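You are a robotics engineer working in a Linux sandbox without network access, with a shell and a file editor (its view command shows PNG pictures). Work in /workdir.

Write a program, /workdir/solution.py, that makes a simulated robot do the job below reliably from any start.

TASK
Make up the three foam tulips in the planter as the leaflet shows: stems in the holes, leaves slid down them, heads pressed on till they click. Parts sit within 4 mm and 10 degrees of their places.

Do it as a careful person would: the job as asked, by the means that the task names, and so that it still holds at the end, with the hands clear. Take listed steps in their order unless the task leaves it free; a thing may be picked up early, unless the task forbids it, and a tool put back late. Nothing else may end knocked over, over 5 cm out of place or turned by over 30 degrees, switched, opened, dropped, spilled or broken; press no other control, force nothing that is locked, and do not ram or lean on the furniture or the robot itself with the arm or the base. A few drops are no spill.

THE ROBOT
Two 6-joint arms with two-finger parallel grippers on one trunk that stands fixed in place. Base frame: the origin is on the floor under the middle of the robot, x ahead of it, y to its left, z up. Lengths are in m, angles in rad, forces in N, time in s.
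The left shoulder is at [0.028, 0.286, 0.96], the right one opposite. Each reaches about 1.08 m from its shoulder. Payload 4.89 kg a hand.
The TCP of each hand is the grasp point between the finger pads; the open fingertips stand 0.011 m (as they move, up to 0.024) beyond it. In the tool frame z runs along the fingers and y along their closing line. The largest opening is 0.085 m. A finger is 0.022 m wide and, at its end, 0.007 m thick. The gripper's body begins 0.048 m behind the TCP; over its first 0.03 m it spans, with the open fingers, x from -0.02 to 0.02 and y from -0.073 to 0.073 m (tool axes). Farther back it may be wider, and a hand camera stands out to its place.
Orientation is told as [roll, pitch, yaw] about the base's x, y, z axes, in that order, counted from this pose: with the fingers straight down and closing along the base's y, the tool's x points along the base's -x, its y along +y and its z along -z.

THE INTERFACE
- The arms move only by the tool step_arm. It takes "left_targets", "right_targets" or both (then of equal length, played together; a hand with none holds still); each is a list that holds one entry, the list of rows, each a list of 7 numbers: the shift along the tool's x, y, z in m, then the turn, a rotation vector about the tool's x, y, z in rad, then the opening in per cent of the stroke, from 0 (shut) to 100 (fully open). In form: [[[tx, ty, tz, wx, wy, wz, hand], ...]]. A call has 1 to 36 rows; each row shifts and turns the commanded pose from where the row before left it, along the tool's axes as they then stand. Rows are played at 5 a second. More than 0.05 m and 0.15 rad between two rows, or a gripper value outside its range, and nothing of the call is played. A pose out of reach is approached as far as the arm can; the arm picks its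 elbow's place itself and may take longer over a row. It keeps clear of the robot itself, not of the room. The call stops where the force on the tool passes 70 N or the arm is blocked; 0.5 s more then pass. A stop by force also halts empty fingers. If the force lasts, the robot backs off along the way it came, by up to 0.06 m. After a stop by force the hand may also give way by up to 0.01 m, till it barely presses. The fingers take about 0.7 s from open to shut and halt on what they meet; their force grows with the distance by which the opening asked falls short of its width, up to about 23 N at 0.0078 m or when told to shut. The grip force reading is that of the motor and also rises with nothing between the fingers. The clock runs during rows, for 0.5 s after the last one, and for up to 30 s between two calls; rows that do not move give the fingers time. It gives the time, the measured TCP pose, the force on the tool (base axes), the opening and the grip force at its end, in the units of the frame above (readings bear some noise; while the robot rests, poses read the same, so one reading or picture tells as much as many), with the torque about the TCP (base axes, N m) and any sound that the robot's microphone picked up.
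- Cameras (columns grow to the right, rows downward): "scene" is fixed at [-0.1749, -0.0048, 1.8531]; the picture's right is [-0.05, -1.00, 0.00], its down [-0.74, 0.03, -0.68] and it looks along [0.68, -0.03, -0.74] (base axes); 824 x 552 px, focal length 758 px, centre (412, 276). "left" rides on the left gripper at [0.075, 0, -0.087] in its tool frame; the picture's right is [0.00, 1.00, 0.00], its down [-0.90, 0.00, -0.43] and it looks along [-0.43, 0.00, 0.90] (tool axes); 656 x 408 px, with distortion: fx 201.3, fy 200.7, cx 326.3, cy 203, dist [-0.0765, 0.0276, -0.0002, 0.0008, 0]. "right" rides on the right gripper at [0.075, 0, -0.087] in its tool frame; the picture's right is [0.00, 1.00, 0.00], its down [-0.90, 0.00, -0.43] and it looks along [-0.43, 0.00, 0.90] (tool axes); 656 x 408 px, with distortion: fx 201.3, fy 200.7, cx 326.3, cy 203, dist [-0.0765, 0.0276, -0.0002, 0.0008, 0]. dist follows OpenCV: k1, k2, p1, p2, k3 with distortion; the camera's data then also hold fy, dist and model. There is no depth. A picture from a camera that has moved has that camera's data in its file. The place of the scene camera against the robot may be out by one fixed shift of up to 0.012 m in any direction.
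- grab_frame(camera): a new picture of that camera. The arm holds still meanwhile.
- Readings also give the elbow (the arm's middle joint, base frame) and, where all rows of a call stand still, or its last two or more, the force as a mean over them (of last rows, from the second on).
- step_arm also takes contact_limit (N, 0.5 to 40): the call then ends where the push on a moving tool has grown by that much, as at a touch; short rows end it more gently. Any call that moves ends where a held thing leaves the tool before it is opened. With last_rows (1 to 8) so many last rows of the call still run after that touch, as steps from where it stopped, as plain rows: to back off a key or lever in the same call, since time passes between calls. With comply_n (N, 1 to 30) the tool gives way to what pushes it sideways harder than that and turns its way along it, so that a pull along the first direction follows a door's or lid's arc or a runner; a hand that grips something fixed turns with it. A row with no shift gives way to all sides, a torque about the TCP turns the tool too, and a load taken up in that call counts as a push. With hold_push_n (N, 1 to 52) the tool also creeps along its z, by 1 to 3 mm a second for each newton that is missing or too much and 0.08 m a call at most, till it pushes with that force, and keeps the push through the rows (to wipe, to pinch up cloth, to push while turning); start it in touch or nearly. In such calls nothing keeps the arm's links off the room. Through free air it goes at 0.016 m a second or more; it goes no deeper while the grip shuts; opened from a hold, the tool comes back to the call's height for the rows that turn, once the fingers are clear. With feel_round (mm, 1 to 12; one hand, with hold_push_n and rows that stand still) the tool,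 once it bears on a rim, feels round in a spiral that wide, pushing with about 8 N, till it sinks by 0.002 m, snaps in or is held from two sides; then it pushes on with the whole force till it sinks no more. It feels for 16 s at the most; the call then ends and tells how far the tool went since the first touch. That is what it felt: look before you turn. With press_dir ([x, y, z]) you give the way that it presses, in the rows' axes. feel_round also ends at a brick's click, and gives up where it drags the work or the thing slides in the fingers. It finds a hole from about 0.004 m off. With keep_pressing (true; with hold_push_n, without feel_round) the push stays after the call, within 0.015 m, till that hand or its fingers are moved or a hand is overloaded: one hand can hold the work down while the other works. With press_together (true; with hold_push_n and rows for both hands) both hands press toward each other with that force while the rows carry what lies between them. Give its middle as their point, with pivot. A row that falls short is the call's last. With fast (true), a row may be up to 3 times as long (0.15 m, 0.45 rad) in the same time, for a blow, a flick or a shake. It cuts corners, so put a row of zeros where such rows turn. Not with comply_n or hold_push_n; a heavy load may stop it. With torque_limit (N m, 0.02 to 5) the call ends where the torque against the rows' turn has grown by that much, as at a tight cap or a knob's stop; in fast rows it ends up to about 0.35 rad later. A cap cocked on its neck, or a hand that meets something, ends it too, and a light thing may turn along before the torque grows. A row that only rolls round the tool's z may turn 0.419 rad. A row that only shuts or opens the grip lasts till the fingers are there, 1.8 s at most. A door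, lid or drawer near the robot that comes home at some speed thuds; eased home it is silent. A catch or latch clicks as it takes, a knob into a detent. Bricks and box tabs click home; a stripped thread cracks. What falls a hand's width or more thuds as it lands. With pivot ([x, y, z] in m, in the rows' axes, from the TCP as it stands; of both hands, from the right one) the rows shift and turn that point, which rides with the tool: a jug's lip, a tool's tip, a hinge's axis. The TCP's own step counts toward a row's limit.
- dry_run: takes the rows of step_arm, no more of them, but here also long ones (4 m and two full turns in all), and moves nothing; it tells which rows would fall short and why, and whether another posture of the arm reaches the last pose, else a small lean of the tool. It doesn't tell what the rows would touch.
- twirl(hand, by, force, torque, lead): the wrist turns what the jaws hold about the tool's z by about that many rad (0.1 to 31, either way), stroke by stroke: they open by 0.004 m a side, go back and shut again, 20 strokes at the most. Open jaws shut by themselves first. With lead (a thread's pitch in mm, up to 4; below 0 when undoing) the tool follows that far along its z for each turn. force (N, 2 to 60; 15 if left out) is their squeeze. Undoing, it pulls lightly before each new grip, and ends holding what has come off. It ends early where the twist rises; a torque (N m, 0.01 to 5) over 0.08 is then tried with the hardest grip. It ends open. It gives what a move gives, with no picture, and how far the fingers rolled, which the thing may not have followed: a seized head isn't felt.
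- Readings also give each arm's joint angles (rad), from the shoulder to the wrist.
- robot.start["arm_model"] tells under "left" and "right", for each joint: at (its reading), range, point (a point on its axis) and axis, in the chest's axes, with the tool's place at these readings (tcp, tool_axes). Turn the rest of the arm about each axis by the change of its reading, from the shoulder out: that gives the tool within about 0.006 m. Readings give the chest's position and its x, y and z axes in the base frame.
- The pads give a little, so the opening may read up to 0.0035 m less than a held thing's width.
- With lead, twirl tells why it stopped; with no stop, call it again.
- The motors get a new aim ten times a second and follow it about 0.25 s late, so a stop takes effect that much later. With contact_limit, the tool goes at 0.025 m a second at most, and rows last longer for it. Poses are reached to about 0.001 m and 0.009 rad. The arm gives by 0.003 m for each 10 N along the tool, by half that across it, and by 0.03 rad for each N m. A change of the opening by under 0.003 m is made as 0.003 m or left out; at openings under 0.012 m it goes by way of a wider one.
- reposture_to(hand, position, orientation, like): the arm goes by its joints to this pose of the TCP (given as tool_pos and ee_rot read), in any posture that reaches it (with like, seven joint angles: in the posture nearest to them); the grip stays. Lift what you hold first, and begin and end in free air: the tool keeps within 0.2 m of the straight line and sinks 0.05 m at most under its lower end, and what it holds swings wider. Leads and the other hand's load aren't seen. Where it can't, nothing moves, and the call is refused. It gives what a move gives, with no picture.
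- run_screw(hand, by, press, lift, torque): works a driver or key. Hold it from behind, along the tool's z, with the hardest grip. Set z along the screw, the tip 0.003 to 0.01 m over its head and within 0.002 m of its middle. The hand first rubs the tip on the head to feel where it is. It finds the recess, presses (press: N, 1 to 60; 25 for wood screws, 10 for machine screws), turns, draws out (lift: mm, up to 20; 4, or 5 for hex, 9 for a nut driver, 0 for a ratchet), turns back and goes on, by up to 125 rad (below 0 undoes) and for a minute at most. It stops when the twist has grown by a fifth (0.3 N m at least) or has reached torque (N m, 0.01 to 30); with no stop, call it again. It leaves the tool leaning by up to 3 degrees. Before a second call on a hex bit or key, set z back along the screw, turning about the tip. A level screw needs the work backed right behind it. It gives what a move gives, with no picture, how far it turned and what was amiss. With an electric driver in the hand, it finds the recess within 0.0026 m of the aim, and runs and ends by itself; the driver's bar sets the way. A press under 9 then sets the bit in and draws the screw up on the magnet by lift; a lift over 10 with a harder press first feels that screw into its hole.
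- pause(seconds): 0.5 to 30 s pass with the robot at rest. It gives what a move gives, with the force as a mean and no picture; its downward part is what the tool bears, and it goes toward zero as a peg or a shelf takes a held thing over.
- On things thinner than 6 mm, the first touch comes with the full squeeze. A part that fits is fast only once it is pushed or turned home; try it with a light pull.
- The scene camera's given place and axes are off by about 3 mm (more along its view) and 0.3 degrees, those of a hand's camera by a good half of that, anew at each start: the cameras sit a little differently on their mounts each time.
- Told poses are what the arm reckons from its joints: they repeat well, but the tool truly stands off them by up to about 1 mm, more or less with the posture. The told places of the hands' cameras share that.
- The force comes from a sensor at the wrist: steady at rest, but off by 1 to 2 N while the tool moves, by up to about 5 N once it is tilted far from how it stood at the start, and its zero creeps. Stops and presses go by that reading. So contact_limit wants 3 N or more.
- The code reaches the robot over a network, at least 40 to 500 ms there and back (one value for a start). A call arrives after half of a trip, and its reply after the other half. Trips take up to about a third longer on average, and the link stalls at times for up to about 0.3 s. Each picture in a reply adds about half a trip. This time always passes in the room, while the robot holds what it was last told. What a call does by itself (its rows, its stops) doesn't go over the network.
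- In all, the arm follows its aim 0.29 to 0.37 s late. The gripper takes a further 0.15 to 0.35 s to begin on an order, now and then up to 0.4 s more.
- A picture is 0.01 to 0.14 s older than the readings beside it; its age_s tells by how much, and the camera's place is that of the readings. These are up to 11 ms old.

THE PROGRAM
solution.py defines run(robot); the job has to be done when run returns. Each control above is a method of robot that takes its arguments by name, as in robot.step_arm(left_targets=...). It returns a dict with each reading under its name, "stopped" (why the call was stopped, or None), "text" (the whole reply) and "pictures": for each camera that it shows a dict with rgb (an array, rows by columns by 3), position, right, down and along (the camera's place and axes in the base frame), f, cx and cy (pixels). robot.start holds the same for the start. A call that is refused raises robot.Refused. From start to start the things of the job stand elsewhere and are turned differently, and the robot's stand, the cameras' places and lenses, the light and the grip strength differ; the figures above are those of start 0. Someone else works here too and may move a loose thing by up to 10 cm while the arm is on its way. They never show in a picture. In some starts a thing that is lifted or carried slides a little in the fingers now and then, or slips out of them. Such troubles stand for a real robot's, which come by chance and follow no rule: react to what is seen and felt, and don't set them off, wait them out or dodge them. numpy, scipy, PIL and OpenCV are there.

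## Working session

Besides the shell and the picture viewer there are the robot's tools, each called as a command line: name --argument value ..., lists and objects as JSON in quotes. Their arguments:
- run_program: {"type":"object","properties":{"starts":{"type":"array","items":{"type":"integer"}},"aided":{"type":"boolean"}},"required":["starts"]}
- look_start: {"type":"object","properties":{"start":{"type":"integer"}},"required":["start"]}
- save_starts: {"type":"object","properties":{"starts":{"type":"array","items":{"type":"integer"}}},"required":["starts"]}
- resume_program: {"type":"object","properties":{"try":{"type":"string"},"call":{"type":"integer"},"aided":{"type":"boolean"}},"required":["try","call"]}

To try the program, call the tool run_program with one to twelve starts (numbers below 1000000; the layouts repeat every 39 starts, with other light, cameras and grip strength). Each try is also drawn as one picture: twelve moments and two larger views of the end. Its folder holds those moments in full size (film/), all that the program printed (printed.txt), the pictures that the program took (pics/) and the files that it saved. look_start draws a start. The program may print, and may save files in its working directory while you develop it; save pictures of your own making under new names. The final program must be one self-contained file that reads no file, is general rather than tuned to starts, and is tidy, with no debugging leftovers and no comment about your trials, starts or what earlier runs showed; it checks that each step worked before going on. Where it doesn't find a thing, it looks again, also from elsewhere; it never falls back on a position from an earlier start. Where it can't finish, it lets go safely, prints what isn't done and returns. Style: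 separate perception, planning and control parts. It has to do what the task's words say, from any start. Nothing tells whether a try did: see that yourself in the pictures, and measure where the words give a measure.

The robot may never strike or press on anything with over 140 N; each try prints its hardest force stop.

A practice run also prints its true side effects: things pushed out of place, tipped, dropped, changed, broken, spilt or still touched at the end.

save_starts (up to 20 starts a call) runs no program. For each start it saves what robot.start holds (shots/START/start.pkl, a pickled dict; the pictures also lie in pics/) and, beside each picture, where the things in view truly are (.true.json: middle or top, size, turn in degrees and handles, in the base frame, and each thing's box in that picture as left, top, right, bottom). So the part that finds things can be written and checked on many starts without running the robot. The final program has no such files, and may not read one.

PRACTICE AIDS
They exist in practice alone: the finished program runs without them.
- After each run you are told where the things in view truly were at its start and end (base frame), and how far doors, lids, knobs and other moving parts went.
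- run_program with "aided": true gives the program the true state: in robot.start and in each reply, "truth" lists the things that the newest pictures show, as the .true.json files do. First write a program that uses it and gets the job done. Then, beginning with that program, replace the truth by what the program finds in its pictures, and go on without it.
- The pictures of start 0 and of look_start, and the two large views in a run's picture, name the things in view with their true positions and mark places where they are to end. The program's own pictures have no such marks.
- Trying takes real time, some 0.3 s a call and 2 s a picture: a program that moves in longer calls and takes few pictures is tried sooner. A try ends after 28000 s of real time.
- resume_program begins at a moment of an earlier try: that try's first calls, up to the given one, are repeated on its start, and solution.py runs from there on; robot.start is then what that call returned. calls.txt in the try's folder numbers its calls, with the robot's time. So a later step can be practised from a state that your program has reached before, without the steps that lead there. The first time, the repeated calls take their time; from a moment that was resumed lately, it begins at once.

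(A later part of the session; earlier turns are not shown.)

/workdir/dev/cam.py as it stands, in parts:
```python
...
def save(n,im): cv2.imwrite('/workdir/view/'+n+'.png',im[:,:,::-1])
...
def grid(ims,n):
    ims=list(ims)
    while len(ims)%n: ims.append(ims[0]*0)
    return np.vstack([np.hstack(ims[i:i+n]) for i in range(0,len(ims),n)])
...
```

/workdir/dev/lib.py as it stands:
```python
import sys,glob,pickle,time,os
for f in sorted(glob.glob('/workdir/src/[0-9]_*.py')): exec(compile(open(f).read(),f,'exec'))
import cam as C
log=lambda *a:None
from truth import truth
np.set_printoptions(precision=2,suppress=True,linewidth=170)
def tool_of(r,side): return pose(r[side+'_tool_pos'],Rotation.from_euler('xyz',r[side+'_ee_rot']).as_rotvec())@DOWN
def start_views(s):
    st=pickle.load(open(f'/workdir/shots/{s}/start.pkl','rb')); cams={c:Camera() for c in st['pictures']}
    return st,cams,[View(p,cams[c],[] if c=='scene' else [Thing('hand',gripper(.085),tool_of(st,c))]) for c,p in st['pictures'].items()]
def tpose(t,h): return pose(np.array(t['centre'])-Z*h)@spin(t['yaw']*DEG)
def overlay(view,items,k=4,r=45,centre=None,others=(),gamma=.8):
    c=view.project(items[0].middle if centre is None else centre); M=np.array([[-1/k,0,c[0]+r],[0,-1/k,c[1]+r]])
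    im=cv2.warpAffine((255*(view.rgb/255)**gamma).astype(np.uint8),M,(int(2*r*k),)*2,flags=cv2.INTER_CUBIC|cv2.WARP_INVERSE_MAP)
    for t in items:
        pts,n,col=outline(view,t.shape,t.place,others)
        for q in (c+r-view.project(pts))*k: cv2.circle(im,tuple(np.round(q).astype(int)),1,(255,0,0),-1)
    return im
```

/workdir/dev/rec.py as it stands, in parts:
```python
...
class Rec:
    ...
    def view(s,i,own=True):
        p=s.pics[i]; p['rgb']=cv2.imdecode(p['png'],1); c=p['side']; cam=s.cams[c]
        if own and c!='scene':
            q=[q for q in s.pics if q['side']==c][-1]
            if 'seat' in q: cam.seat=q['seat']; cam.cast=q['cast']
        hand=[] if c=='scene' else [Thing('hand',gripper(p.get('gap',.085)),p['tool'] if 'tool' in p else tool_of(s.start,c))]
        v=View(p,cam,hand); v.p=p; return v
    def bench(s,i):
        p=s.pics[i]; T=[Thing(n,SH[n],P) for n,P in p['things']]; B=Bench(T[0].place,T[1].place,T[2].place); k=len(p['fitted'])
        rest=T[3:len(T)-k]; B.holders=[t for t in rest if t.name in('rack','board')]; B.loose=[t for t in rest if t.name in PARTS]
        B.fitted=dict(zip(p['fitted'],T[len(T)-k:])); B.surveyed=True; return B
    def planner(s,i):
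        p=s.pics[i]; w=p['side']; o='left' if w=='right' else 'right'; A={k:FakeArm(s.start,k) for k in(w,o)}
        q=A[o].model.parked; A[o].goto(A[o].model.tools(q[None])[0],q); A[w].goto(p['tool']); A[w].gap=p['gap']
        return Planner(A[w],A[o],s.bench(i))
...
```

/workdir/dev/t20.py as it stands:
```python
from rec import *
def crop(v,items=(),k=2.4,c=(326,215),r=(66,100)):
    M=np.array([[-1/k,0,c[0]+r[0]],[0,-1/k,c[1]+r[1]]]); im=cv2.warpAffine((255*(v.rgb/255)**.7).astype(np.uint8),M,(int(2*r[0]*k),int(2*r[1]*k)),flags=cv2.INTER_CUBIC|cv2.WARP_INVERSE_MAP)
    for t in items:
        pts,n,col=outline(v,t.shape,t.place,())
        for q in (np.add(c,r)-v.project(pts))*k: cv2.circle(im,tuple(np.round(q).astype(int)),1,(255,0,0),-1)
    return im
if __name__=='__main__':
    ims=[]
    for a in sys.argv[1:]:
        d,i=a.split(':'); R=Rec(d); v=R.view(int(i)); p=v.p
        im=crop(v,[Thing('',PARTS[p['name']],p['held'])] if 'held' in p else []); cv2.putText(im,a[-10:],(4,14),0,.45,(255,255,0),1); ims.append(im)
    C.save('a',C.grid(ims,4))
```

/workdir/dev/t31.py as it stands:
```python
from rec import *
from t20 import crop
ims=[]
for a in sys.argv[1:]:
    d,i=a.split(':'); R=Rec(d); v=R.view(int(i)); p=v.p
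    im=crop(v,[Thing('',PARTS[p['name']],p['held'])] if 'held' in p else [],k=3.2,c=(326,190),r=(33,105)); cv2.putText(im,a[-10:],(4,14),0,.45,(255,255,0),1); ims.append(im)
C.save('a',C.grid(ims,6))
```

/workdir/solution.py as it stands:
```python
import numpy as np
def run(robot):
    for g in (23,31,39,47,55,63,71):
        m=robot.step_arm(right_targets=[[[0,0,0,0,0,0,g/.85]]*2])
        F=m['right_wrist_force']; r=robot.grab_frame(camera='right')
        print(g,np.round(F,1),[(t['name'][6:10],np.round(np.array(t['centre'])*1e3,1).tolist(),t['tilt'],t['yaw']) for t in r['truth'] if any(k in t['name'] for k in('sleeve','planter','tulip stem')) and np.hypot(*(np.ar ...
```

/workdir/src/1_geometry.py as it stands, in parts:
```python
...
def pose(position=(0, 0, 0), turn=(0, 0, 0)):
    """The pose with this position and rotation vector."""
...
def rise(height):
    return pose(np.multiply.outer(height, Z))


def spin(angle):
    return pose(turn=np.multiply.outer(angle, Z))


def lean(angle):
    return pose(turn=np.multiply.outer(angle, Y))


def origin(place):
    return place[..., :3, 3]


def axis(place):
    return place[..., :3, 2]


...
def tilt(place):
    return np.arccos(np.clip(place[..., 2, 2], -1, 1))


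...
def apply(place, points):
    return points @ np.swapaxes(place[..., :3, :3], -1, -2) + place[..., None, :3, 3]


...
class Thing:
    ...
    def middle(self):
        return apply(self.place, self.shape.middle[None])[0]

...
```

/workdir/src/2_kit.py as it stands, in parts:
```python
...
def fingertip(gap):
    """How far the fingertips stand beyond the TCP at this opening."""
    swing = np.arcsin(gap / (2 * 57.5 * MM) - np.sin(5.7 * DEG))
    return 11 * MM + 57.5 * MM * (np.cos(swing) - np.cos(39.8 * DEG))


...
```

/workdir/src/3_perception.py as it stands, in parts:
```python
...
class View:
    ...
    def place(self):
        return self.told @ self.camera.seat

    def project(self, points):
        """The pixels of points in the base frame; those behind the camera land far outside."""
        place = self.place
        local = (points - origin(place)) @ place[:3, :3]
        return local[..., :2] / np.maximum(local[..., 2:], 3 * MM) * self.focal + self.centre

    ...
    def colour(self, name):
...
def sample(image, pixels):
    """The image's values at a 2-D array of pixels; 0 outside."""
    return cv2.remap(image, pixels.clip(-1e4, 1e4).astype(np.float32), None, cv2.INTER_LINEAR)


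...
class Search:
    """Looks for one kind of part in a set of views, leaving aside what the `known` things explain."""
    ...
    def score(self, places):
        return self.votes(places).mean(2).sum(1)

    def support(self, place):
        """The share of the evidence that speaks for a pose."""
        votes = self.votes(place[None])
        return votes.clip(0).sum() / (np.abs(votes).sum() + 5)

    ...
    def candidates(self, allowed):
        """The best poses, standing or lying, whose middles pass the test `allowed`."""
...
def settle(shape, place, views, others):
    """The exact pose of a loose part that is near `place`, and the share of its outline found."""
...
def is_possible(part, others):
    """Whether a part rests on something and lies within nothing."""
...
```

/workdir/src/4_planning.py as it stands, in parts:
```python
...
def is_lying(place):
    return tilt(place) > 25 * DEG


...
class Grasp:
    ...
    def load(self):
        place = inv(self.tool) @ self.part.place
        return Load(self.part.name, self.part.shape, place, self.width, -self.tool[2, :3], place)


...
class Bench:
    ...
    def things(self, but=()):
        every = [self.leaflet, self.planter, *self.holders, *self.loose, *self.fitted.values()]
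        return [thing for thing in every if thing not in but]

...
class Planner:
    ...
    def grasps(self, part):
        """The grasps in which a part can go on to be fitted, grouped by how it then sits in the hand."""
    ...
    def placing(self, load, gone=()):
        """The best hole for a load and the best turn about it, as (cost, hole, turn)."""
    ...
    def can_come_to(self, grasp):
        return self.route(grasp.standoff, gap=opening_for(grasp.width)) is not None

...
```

```bash
cd /workdir; for s in 30 33 35 34; do echo "== $s"; grep -v '    mv' runs/015_start$s/log.txt | awk '$1>=21 && $1<=62' | grep -v -E 'cand (yellow|pink|white|leaf)|stock|planter' | cut -c1-150 | head -14; done; cd dev; python t31.py 015_start30:13 015_start33:13 015_start35:13 015_start33:24 015_start33:25 015_start30:24
```

```text
== 30
 21 p11 print 0 0.01
 21 p11   cand stem 0.60 0.74 <stem e[1.4 -1.4 -0.1] t0.5/1.0>
 21 p11   cand stem 0.60 0.72 <stem e[0.6 -0.7 -0.5] t1.3/1.0>
 21 p11   cand stem 0.60 0.71 <stem e[1.3 -0.8 -0.3] t1.0/1.0>
 21 p11 PICK <stem e[1.4 -1.4 -0.1] t0.5/1.0> 0.02 slant 0.00 w 6.00
 24 p12   refit 0.48 0.52 <stem e[1.7 -1.7 -0.1] t0.5/1.0>
 30 p13   held 0.30 None 6.10 <stem e[1.1 -1.1 0.2] t1.4/1.0> d [1.7 -3.2 0.0]
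 33 p13 SET DOWN <stem e[-443.9 502.7 -81.4] t0.2/1.0> -0.00
 54 p22   cand stem 0.60 0.66 <stem e[0.9 -1.0 -0.5] t1.3/2.0>
 54 p22   cand stem 0.60 0.80 <stem e[1.2 -0.3 0.3] t89.9/90.0>
 54 p22   cand stem 0.50 0.56 <stem e[0.8 -0.2 0.6] t1.6/2.0>
 54 p22 PICK <stem e[0.9 -1.0 -0.5] t1.3/2.0> 0.85 slant 15.00 w 6.00
 57 p23   refit 0.75 0.96 <stem e[1.6 -1.0 -0.4] t1.5/2.0>
== 33
 23 p12   refit 0.61 0.52 <stem e[-0.5 -1.5 -0.3] t0.7/1.0>
 32 p13   held 0.33 None 5.90 <stem e[-0.2 -1.1 -0.3] t2.0/1.0> d [-2.3 -1.2 0.1]
 35 p13 SET DOWN <stem e[-95.1 87.0 -6.4] t0.2/1.0> -0.00
 56 p22   cand stem 0.60 0.77 <stem e[-0.5 -1.3 -0.6] t90.8/90.0>
 56 p22   cand stem 0.60 0.76 <stem e[-1.2 -0.6 -0.0] t0.9/1.0>
 56 p22   cand stem 0.60 0.75 <stem e[-0.5 -0.9 0.6] t1.0/1.0>
 56 p22 PICK <stem e[-1.2 -0.6 -0.0] t0.9/1.0> 0.09 slant 0.00 w 6.00
 59 p23   refit 0.56 0.67 <stem e[-0.3 -1.5 -0.0] t1.2/1.0>
== 35
 23 p12   refit 0.56 0.56 <stem e[-0.9 -0.4 0.0] t1.1/1.0>
 29 p13   held 0.25 None 6.00 <stem e[-0.2 -0.8 -0.4] t2.3/1.0> d [-2.3 -0.3 0.1]
 32 p13 SET DOWN <stem e[-104.1 22.9 -6.0] t0.4/1.0> 0.00
 53 p22   cand stem 0.60 0.75 <stem e[0.2 -0.5 -0.1] t0.8/1.0>
 53 p22   cand stem 0.60 0.73 <stem e[0.4 -0.4 -0.2] t1.3/1.0>
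 53 p22   cand stem 0.60 0.72 <stem e[-0.4 -0.2 -0.3] t90.3/90.0>
 53 p22 PICK <stem e[0.2 -0.5 -0.1] t0.8/1.0> 0.88 slant 15.00 w 6.00
 56 p23   refit 0.55 0.56 <stem e[-0.3 -0.4 -0.1] t1.5/1.0>
 62 p24   held 0.53 None 6.00 <stem e[-0.3 0.0 0.1] t1.0/1.0> d [-0.3 0.5 0.0]
== 34
 23 p12   refit 0.62 0.67 <stem e[-1.2 -0.6 -1.0] t1.3/1.0>
 32 p13   held 0.42 None 6.10 <stem e[-0.7 0.3 -0.2] t2.2/2.0> d [-1.5 -0.7 0.1]
 34 p14   held 0.49 None 6.10 <stem e[-0.6 0.7 -0.4] t0.6/1.0> d [0.1 1.4 0.0]
 34 p14   hole [0.0 0.4 -2.0]
 36 p15   held 0.47 None 6.10 <stem e[-0.3 0.2 -0.7] t0.3/1.0> d [-0.4 0.3 0.0]
 36 p15   hole None
 38 p15   ENTER 0.00 11.30
 40 p15   HOME 48.60 True
 43 p16   measure ('stem', 0) 0.72 [1.0] <stem e[-1.1 -0.8 -0.1] t0.9/0.0> off 0.62 -0.00
 43 p16 PICK <stem e[-0.5 -0.7 -1.0] t1.4/2.0> 0.12 slant 0.00 w 6.00
 45 p17   refit 0.62 0.56 <stem e[-0.9 0.7 -1.0] t1.4/2.0>
 51 p18   held 0.42 None 6.10 <stem e[-1.0 0.2 -0.9] t2.2/2.0> d [-1.2 -0.5 0.0]
 53 p19   held 0.54 None 6.10 <stem e[-1.3 0.9 -1.1] t0.6/1.0> d [0.1 0.5 0.0]
 53 p19   hole [0.2 -0.0 -2.0]
```

View /workdir/view/a.png

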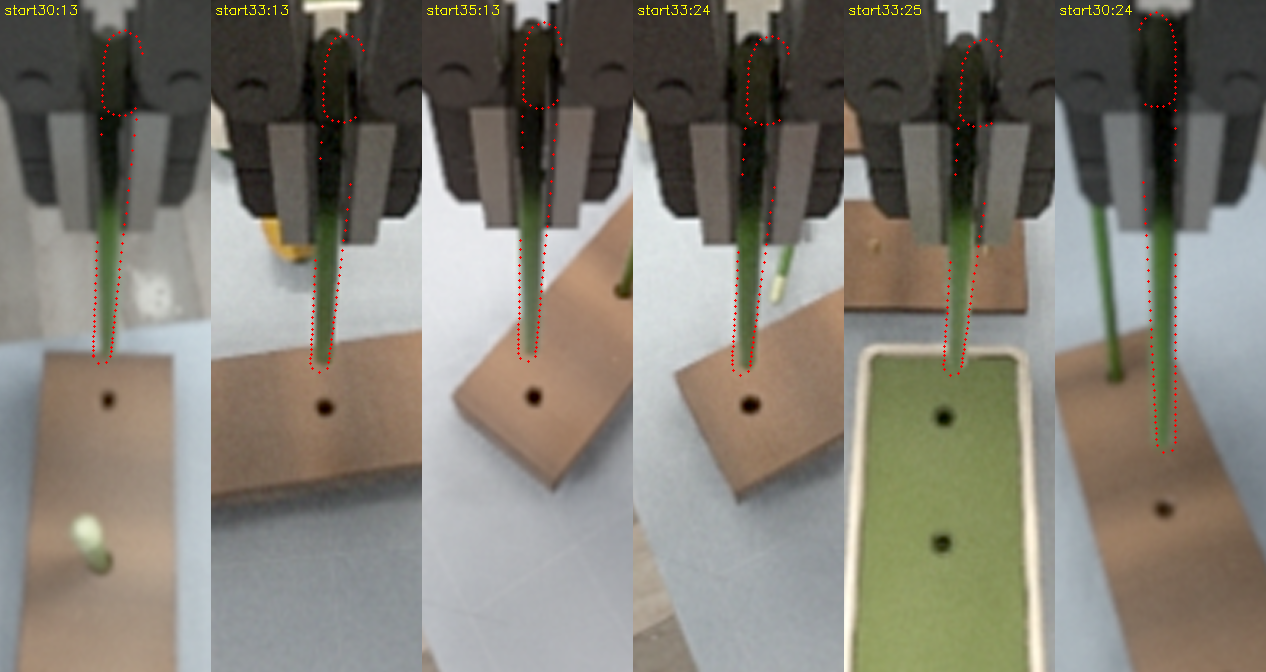

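```bash
cd /workdir/dev; cat > t37.py <<'EOF'
from rec import *
from t20 import crop
log=print
R=Rec('015_start30'); ims=[]
for a,b in ((39,48),(69,78),(100,109),(109,118)):
    views=[R.view(i) for i in range(a,b)]; B=R.bench(b)
    t=[t for v in views for t in v.p['truth'] if t['name']=='tulip stem' and t['tilt']>45][0]; print(a,t['centre'],t['yaw'],t['tilt'],apply(inv(B.table.place),np.array([t['centre']])))
    known=[k for k in B.things() if not(k.name=='stem' and k in B.loose)]
    S=Search(PARTS['stem'],views,known,B.table); c=np.array(t['centre'])
    P=pose(c)@spin(np.arange(0,360,1)*DEG)@lean(np.pi/2)@rise(-.07); sc=S.score(P); p=P[sc.argmax()]
    p2,q=settle(PARTS['stem'],p,views,known); print('  true score',sc.max(),'support',S.support(p),'settled',q,S.support(p2),is_possible(Thing('stem',PARTS['stem'],p2),known))
    for k in range(3):
        cs=S.candidates(B.on_table); print('  ',[(round(float(S.score(x[None])[0]),2),round(float(S.support(x)),2),int(tilt(x)/DEG),int(norm(origin(x@rise(.07))-c)*1e3)) for x in cs])
    for v in views[2:5]:
        px=v.project(c)
        if 0<px[0]<656 and 0<px[1]<408: ims.append(crop(v,[Thing('',PARTS['stem'],p2)][:0],k=2.6,c=px,r=(60,60)))
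C.save('a',C.grid(ims,4))
EOF
python t37.py
```

```text
39 [0.441, 0.107, 0.723] -34.0 90 [[-0.38 -0.13  0.  ]]
  true score -1.222499 support 0.31927952 settled 0.571154137040845 0.42259297 True
   [(0.1, 0.48, 0, 578), (-0.66, 0.0, 0, 417), (-0.86, 0.0, 0, 284), (-0.91, 0.08, 0, 671), (-0.0, 0.0, 102, 172), (-0.27, 0.0, 111, 176), (-0.35, 0.0, 104, 310), (-0.41, 0.0, 111, 202)]
   [(0.11, 0.49, 0, 579), (-0.65, 0.0, 0, 417), (-0.94, 0.09, 0, 670), (-0.99, 0.0, 0, 366), (-0.02, 0.0, 89, 174), (-0.13, 0.0, 92, 173), (-0.4, 0.0, 105, 315), (-0.47, 0.0, 139, 267)]
   [(0.09, 0.46, 0, 582), (-0.75, 0.0, 0, 420), (-0.98, 0.03, 0, 248), (-1.0, 0.05, 0, 671), (0.0, 0.0, 89, 168), (-0.02, 0.0, 93, 153), (-0.34, 0.0, 101, 310), (-0.35, 0.0, 118, 208)]
69 [0.501, 0.064, 0.723] -33.0 90 [[-0.31 -0.12  0.  ]]
  true score -0.8578538 support 0.37953374 settled 0.6557469197687792 0.54404104 True
   [(0.1, 0.47, 0, 505), (-0.64, 0.0, 0, 348), (-0.84, 0.0, 0, 207), (-0.94, 0.03, 0, 178), (0.0, 0.0, 87, 96), (0.0, 0.0, 90, 81), (0.0, 0.0, 98, 108), (0.0, 0.0, 85, 73)]
   [(-0.12, 0.0, 0, 510), (-0.66, 0.0, 0, 348), (-0.86, 0.02, 0, 216), (-0.9, 0.13, 0, 598), (0.0, 0.0, 95, 95), (0.0, 0.0, 86, 86), (0.0, 0.0, 95, 99), (0.0, 0.0, 85, 91)]
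   [(0.1, 0.48, 0, 500), (-0.63, 0.0, 0, 346), (-0.87, 0.0, 0, 211), (-0.94, 0.04, 0, 170), (0.0, 0.0, 100, 96), (0.0, 0.0, 100, 93), (0.0, 0.0, 94, 113), (0.0, 0.0, 87, 83)]
100 [0.669, 0.217, 0.723] 74.0 90 [[-0.3   0.11  0.  ]]
  true score -1.9908758 support 0.18450388 settled 0.2964901860707728 0.17407227 True
   [(0.0, 0.0, 0, 232), (-0.42, 0.0, 0, 199), (0.16, 0.57, 61, 178), (0.13, 0.53, 65, 201), (0.11, 0.5, 59, 220), (0.11, 0.49, 47, 200)]
   [(0.0, 0.0, 0, 234), (0.0, 0.0, 0, 261), (0.11, 0.49, 51, 207), (0.05, 0.28, 109, 173), (0.04, 0.23, 127, 190), (0.02, 0.27, 36, 254)]
   [(0.0, 0.0, 0, 232), (0.0, 0.0, 0, 259), (-0.43, 0.0, 0, 209), (0.13, 0.51, 54, 211), (0.11, 0.49, 74, 215), (0.09, 0.46, 65, 201), (0.08, 0.44, 40, 200)]
109 [0.669, 0.217, 0.723] 74.0 90 [[-0.3   0.11  0.  ]]
  true score -2.3049438 support 0.22442858 settled 0.3042522340358889 0.21648353 True
   [(0.0, 0.0, 0, 246), (0.0, 0.0, 0, 219), (0.16, 0.58, 63, 188), (0.07, 0.4, 36, 212), (0.04, 0.31, 54, 258), (0.0, 0.0, 88, 170)]
   [(0.0, 0.0, 0, 235), (0.0, 0.0, 0, 205), (0.0, 0.0, 0, 264), (0.08, 0.44, 43, 204), (0.07, 0.41, 56, 221), (0.07, 0.37, 60, 225), (0.01, 0.05, 135, 279)]
   [(0.0, 0.0, 0, 237), (-0.11, 0.0, 0, 210), (0.06, 0.37, 55, 234), (0.0, 0.0, 152, 262), (0.0, 0.0, 102, 213), (0.0, 0.0, 85, 249)]
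```

View /workdir/view/a.png

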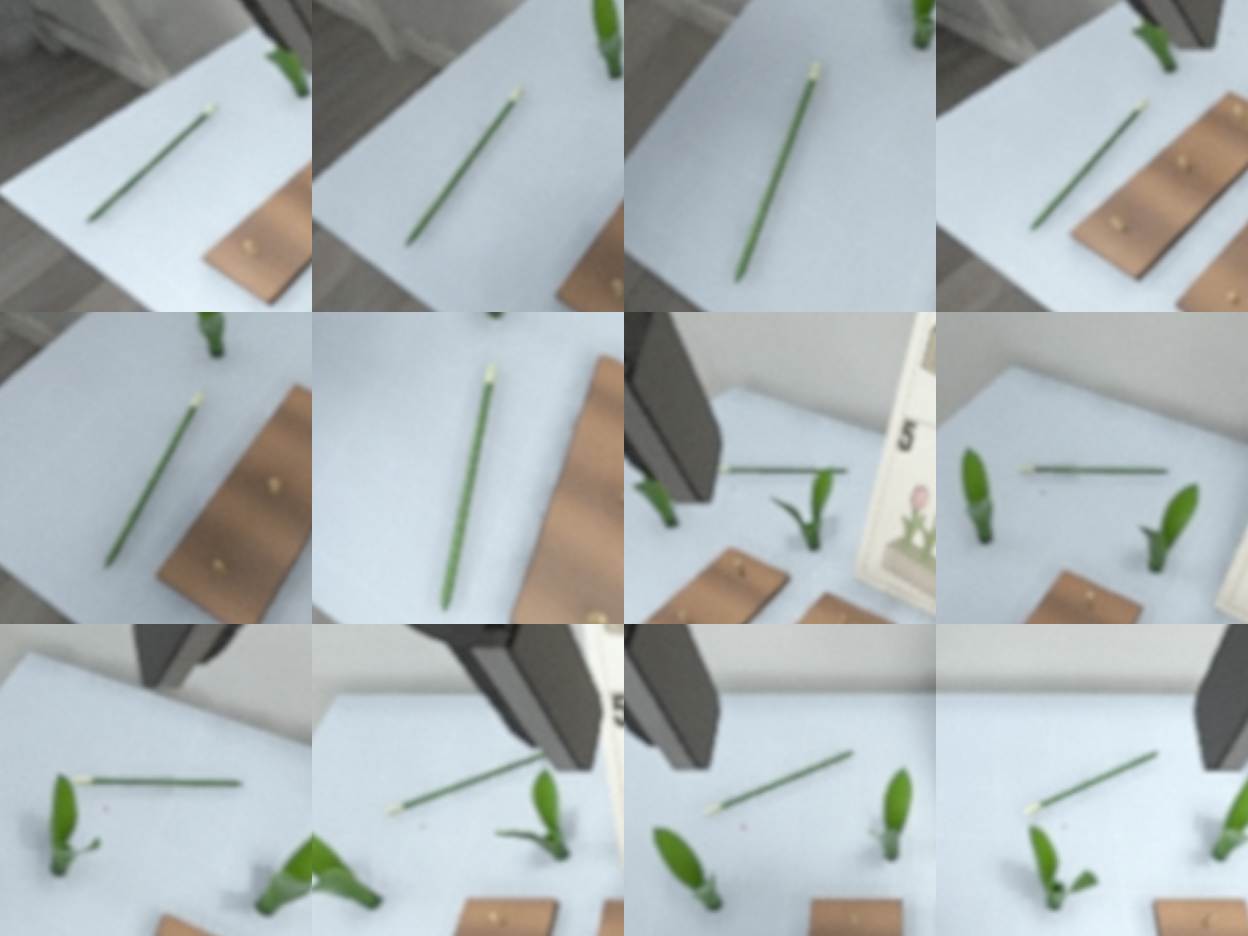

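```bash
cd /workdir/dev; cat > t38.py <<'EOF'
from rec import *
for d,rng in (('015_start30',list(range(39,48))+list(range(100,109))),('015_start33',range(14,23)),('015_start35',range(14,23)),('014_start100',range(25,34))):
  R=Rec(d); vs=[R.view(i) for i in rng]
  for i,v in zip(rng,vs):
    T=[t for t in v.p['truth'] if t['name']=='tulip stem' and t['tilt']>45]
    if not T: continue
    c=np.array(T[0]['centre']); best=None
    px=v.project(c)
    if not(10<px[0]<646 and 10<px[1]<398) or sample(v.clear,px[None,None])[0,0]<.9: continue
    x,y=np.round(px).astype(int); ch=(v.chroma-v.camera.cast)[y-3:y+4,x-3:x+4].reshape(-1,2); k=ch.sum(1).argsort()[:4]
    print(d,i,'dist %.2f'%norm(c-origin(v.place)),ch[k].mean(0),'light %.2f'%v.light[y-3:y+4,x-3:x+4].ravel()[k].mean(),'green %.2f'%v.colour('green')[y-3:y+4,x-3:x+4].max(), 'table sd',(v.chroma-v.camera.cast)[y+6:y+12,x+6:x+12].reshape(-1,2).std(0))
EOF
python t38.py
```

```text
015_start30 40 dist 0.69 [-0.09 -0.1 ] light 0.68 green 0.00 table sd [0. 0.]
015_start30 41 dist 0.55 [-0.12 -0.14] light 0.61 green 0.00 table sd [0. 0.]
015_start30 42 dist 0.43 [-0.17 -0.23] light 0.59 green 0.28 table sd [0. 0.]
015_start30 43 dist 0.35 [-0.2  -0.33] light 0.66 green 0.93 table sd [0. 0.]
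015_start30 44 dist 0.64 [-0.24 -0.4 ] light 0.48 green 1.00 table sd [0.02 0.05]
015_start30 100 dist 0.77 [-0.41 -1.37] light 0.64 green 1.00 table sd [0. 0.]
015_start30 102 dist 0.58 [-0.09 -0.08] light 0.65 green 0.00 table sd [0. 0.]
015_start30 103 dist 0.49 [-0.11 -0.12] light 0.67 green 0.00 table sd [0. 0.]
015_start30 104 dist 0.47 [-0.13 -0.16] light 0.65 green 0.04 table sd [0. 0.]
015_start33 14 dist 0.37 [ 0.6  -1.97] light 0.63 green 0.00 table sd [0.01 0.01]
015_start33 15 dist 0.38 [-0.21 -0.48] light 0.59 green 1.00 table sd [0. 0.]
015_start33 16 dist 0.47 [-0.17 -0.33] light 0.66 green 0.77 table sd [0. 0.]
015_start33 17 dist 0.59 [-0.15 -0.27] light 0.65 green 0.29 table sd [0. 0.]
015_start33 18 dist 0.74 [-0.11 -0.2 ] light 0.83 green 0.05 table sd [0.01 0.02]
015_start33 19 dist 0.35 [-0.24 -0.56] light 0.58 green 1.00 table sd [0. 0.]
015_start33 20 dist 0.30 [-0.29 -0.71] light 0.51 green 1.00 table sd [0.08 0.19]
015_start33 21 dist 0.32 [-0.3  -0.76] light 0.61 green 1.00 table sd [0.1  0.23]
015_start35 14 dist 0.35 [-0.3  -0.73] light 0.66 green 1.00 table sd [0.12 0.28]
015_start35 15 dist 0.37 [-0.25 -0.52] light 0.52 green 1.00 table sd [0.04 0.08]
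015_start35 16 dist 0.46 [-0.18 -0.36] light 0.69 green 0.88 table sd [0.01 0.02]
015_start35 17 dist 0.59 [-0.14 -0.24] light 0.69 green 0.23 table sd [0.   0.01]
015_start35 18 dist 0.73 [-0.13 -0.21] light 0.73 green 0.11 table sd [0. 0.]
015_start35 19 dist 0.37 [-0.24 -0.5 ] light 0.62 green 1.00 table sd [0. 0.]
015_start35 20 dist 0.31 [-0.28 -0.66] light 0.60 green 1.00 table sd [0.08 0.18]
015_start35 21 dist 0.33 [-0.28 -0.66] light 0.55 green 1.00 table sd [0.1  0.26]
014_start100 25 dist 0.39 [-0.34 -0.66] light 0.59 green 1.00 table sd [0. 0.]
014_start100 26 dist 0.36 [-0.3  -0.51] light 0.49 green 1.00 table sd [0. 0.]
014_start100 27 dist 0.42 [-0.28 -0.37] light 0.57 green 1.00 table sd [0.04 0.05]
014_start100 28 dist 0.52 [-0.25 -0.31] light 0.57 green 0.82 table sd [0.05 0.14]
014_start100 29 dist 0.66 [-0.22 -0.24] light 0.55 green 0.55 table sd [0.04 0.12]
014_start100 30 dist 0.31 [-0.33 -0.61] light 0.51 green 1.00 table sd [0.06 0.13]
014_start100 31 dist 0.24 [-0.38 -0.99] light 0.52 green 1.00 table sd [0. 0.]
014_start100 32 dist 0.28 [-0.36 -0.9 ] light 0.49 green 1.00 table sd [0.03 0.03]
014_start100 33 dist 0.26 [-0.34 -0.81] light 0.62 green 1.00 table sd [0.12 0.28]
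```

```bash
cd /workdir/dev; awk '$1>=212 && $1<=217' ../runs/015_start30/log.txt | cut -c1-150; cat > t39.py <<'EOF'
from rec import *
for d,i in (('015_start30',37),('015_start30',57),('015_start30',68),('015_start30',87),('015_start30',98),('015_start33',33),('015_start33',69),('014_start100',34)):
    R=Rec(d); P=R.planner(i); B=P.bench; s=[t for t in B.loose if t.name=='stem' and is_lying(t.place)][0]
    print(d,i,apply(inv(B.table.place),s.middle[None]),'dir',np.degrees(np.arctan2(*(axis(s.place)@B.table.place[:3,:3])[1::-1])).round(), 'planter',origin(inv(B.table.place)@B.planter.place))
    print('   grasps',[(round(g.cost,1),int(tilt(g.load.place@DOWN)/DEG+.5),round(P.placing(g.load,[s])[0],1),P.can_come_to(g)) for g in P.grasps(s)])
    top=Grasp(0,s,s.place@rise(.116)@DOWN,.006)
    print('   placing by slant',[(sl,h,round(P.placing(Grasp(0,s,s.place@rise(h*MM)@lean(-sl*DEG)@DOWN@rise(9*MM-fingertip(0)),.006).load,[s])[0],1),round(P.placing(Grasp(0,s,s.place@rise(h*MM)@lean(sl*DEG)@DOWN@rise(9*MM-fingertip(0)),.006).load,[s])[0],1)) for sl in (30,40,50,60,80) for h in (116,)])
EOF
python t39.py
```

```text
212 p68   refit 0.86 1.00 <stem e[1.7 -0.1 -1.7] t89.7/90.0>
213 p68     mv 2  e [0.4 -0.4 0.3] 0.24 F [0.3 0.4 0.9] gap 24.00 0.00 t 549.20  
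214 p68     mv 15 5 e [-0.4 0.1 -0.2] 0.36 F [0.0 0.0 1.4] gap 24.00 0.00 t 553.00  
215 p68     mv 2  e [0.0 0.1 0.0] 0.31 F [-0.2 -0.2 1.0] gap 0.00 31.80 t 554.80  
216 p68     mv 2  e [-0.1 0.0 0.0] 0.00 F [-0.2 -0.2 1.2] gap 24.00 0.10 t 556.70  
217 p68     mv 5  e [-0.0 -0.5 0.2] 0.00 F [-0.1 0.2 -0.1] gap 24.00 0.00 t 558.50  
217 p68 SETBACK the fingers missed the stem part
015_start30 37 [[-0.39 -0.06  0.  ]] dir 100.0 planter [ 0.17 -0.1   0.  ]
   grasps []
   placing by slant [(30, 116, np.float64(0.0), np.float64(0.2)), (40, 116, np.float64(0.0), np.float64(0.2)), (50, 116, np.float64(0.0), np.float64(0.2)), (60, 116, np.float64(0.1), np.float64(0.3)), (80, 116, np.float64(2.4), np.float64(5.3))]
015_start30 57 [[-0.38 -0.13  0.  ]] dir 100.0 planter [ 0.17 -0.1   0.  ]
   grasps []
   placing by slant [(30, 116, np.float64(0.0), np.float64(0.2)), (40, 116, np.float64(0.0), np.float64(0.2)), (50, 116, np.float64(0.0), np.float64(0.2)), (60, 116, np.float64(0.1), np.float64(0.3)), (80, 116, np.float64(2.4), np.float64(5.3))]
015_start30 68 [[-0.38 -0.13  0.  ]] dir 100.0 planter [ 0.17 -0.1   0.  ]
   grasps []
   placing by slant [(30, 116, np.float64(0.0), np.float64(0.2)), (40, 116, np.float64(0.0), np.float64(0.2)), (50, 116, np.float64(0.0), np.float64(0.2)), (60, 116, np.float64(0.1), np.float64(0.3)), (80, 116, np.float64(2.4), np.float64(5.3))]
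015_start30 87 [[-0.31 -0.12  0.  ]] dir 102.0 planter [ 0.17 -0.1   0.  ]
   grasps []
   placing by slant [(30, 116, np.float64(0.0), np.float64(0.2)), (40, 116, np.float64(0.0), np.float64(0.1)), (50, 116, np.float64(0.0), np.float64(0.2)), (60, 116, np.float64(0.1), np.float64(0.3)), (80, 116, np.float64(2.4), np.float64(5.3))]
015_start30 98 [[-0.38 -0.13  0.  ]] dir 102.0 planter [ 0.17 -0.1   0.  ]
   grasps []
   placing by slant [(30, 116, np.float64(0.0), np.float64(0.2)), (40, 116, np.float64(0.0), np.float64(0.2)), (50, 116, np.float64(0.0), np.float64(0.2)), (60, 116, np.float64(0.1), np.float64(0.3)), (80, 116, np.float64(2.4), np.float64(5.3))]
015_start33 33 [[ 0.21 -0.07  0.  ]] dir -39.0 planter [ 0.03 -0.05  0.  ]
   grasps []
   placing by slant [(30, 116, np.float64(0.0), np.float64(0.0)), (40, 116, np.float64(0.0), np.float64(0.0)), (50, 116, np.float64(0.1), np.float64(0.1)), (60, 116, np.float64(0.1), np.float64(0.4)), (80, 116, np.float64(3.4), np.float64(2.7))]
015_start33 69 [[ 0.02 -0.14  0.  ]] dir 132.0 planter [ 0.03 -0.05  0.  ]
   grasps []
   placing by slant [(30, 116, np.float64(0.0), np.float64(0.0)), (40, 116, np.float64(0.1), np.float64(0.0)), (50, 116, np.float64(0.1), np.float64(0.1)), (60, 116, np.float64(0.1), np.float64(0.4)), (80, 116, np.float64(2.3), np.float64(2.6))]
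014_start100 34 [[ 0.12 -0.08  0.  ]] dir -122.0 planter [ 0.01 -0.05 -0.  ]
   grasps [(np.float64(11.2), 80, np.float64(3.0), True)]
   placing by slant [(30, 116, np.float64(0.0), np.float64(0.1)), (40, 116, np.float64(0.1), np.float64(0.1)), (50, 116, np.float64(0.1), np.float64(0.3)), (60, 116, np.float64(0.0), np.float64(0.4)), (80, 116, np.float64(3.2), np.float64(2.8))]
```

```bash
cd /workdir && ls src dev runs | head -120 && wc -l src/* && cat dev/build.sh
```

```text
dev:
base.py
build.sh
cal7.npy
cam.py
col.py
e5.py
ed.py
edit1.py
edit2.py
edit3.py
grips.py
held.pkl
heldres.pkl
kin.py
lib.py
mkheld.py
moves.py
rec.py
sheet.py
shim.py
slides.py
summ.sh
t1.py
t10.py
t11.py
t12.py
t13.py
t14.py
t15.py
t16.py
t17.py
t18.py
t19.py
t2.py
t20.py
t21.py
t22.py
t23.py
t24.py
t25.py
t26.py
t27.py
t28.py
t29.py
t3.py
t30.py
t31.py
t32.py
t33.py
t34.py
t35.py
t36.py
t37.py
t38.py
t39.py
t4.py
t5.py
t6.py
t7.py
t8.py
t9.py
truth.py

runs:
002_start1
004_start0
005_start0
006_start0
007_start5
008_start7
009_start40
009_start41
009_start42
009_start43
009_start45
009_start46
009_start47
009_start53
009_start58
009_start60
009_start62
009_start63
010_start0
011_start1
011_start2
011_start3
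011_start4
011_start6
011_start7
011_start8
011_start9
012_start0
012_start24
012_start3
012_start6
013_start14
013_start20
013_start21
013_start29
013_start39
013_start9
014_start100
014_start101
014_start78
014_start88
014_start89
014_start90
014_start91
014_start93
014_start94
014_start95
014_start96
014_start97
015_start101
015_start25
015_start26
015_start27
015_start28
015_start30
  187 src/1_geometry.py
   91 src/2_kit.py
  595 src/3_perception.py
  420 src/4_planning.py
  114 src/5_control.py
  534 src/6_job.py
 1941 total
#!/bin/bash
# build.sh final | build.sh [slide drop moved]
cd /workdir
if [ "$1" = final ]; then cat src/[0-9]_*.py | grep -v '#DEBUG' > solution.py
else cat src/[0-9]_*.py dev/shim.py | sed "s/^FAULTS = .*/FAULTS = dict(slide=${1:-0}, drop=${2:-0}, moved=${3:-0})/" > solution.py; fi
python -c "import ast;ast.parse(open('solution.py').read())" && wc -l solution.py
```

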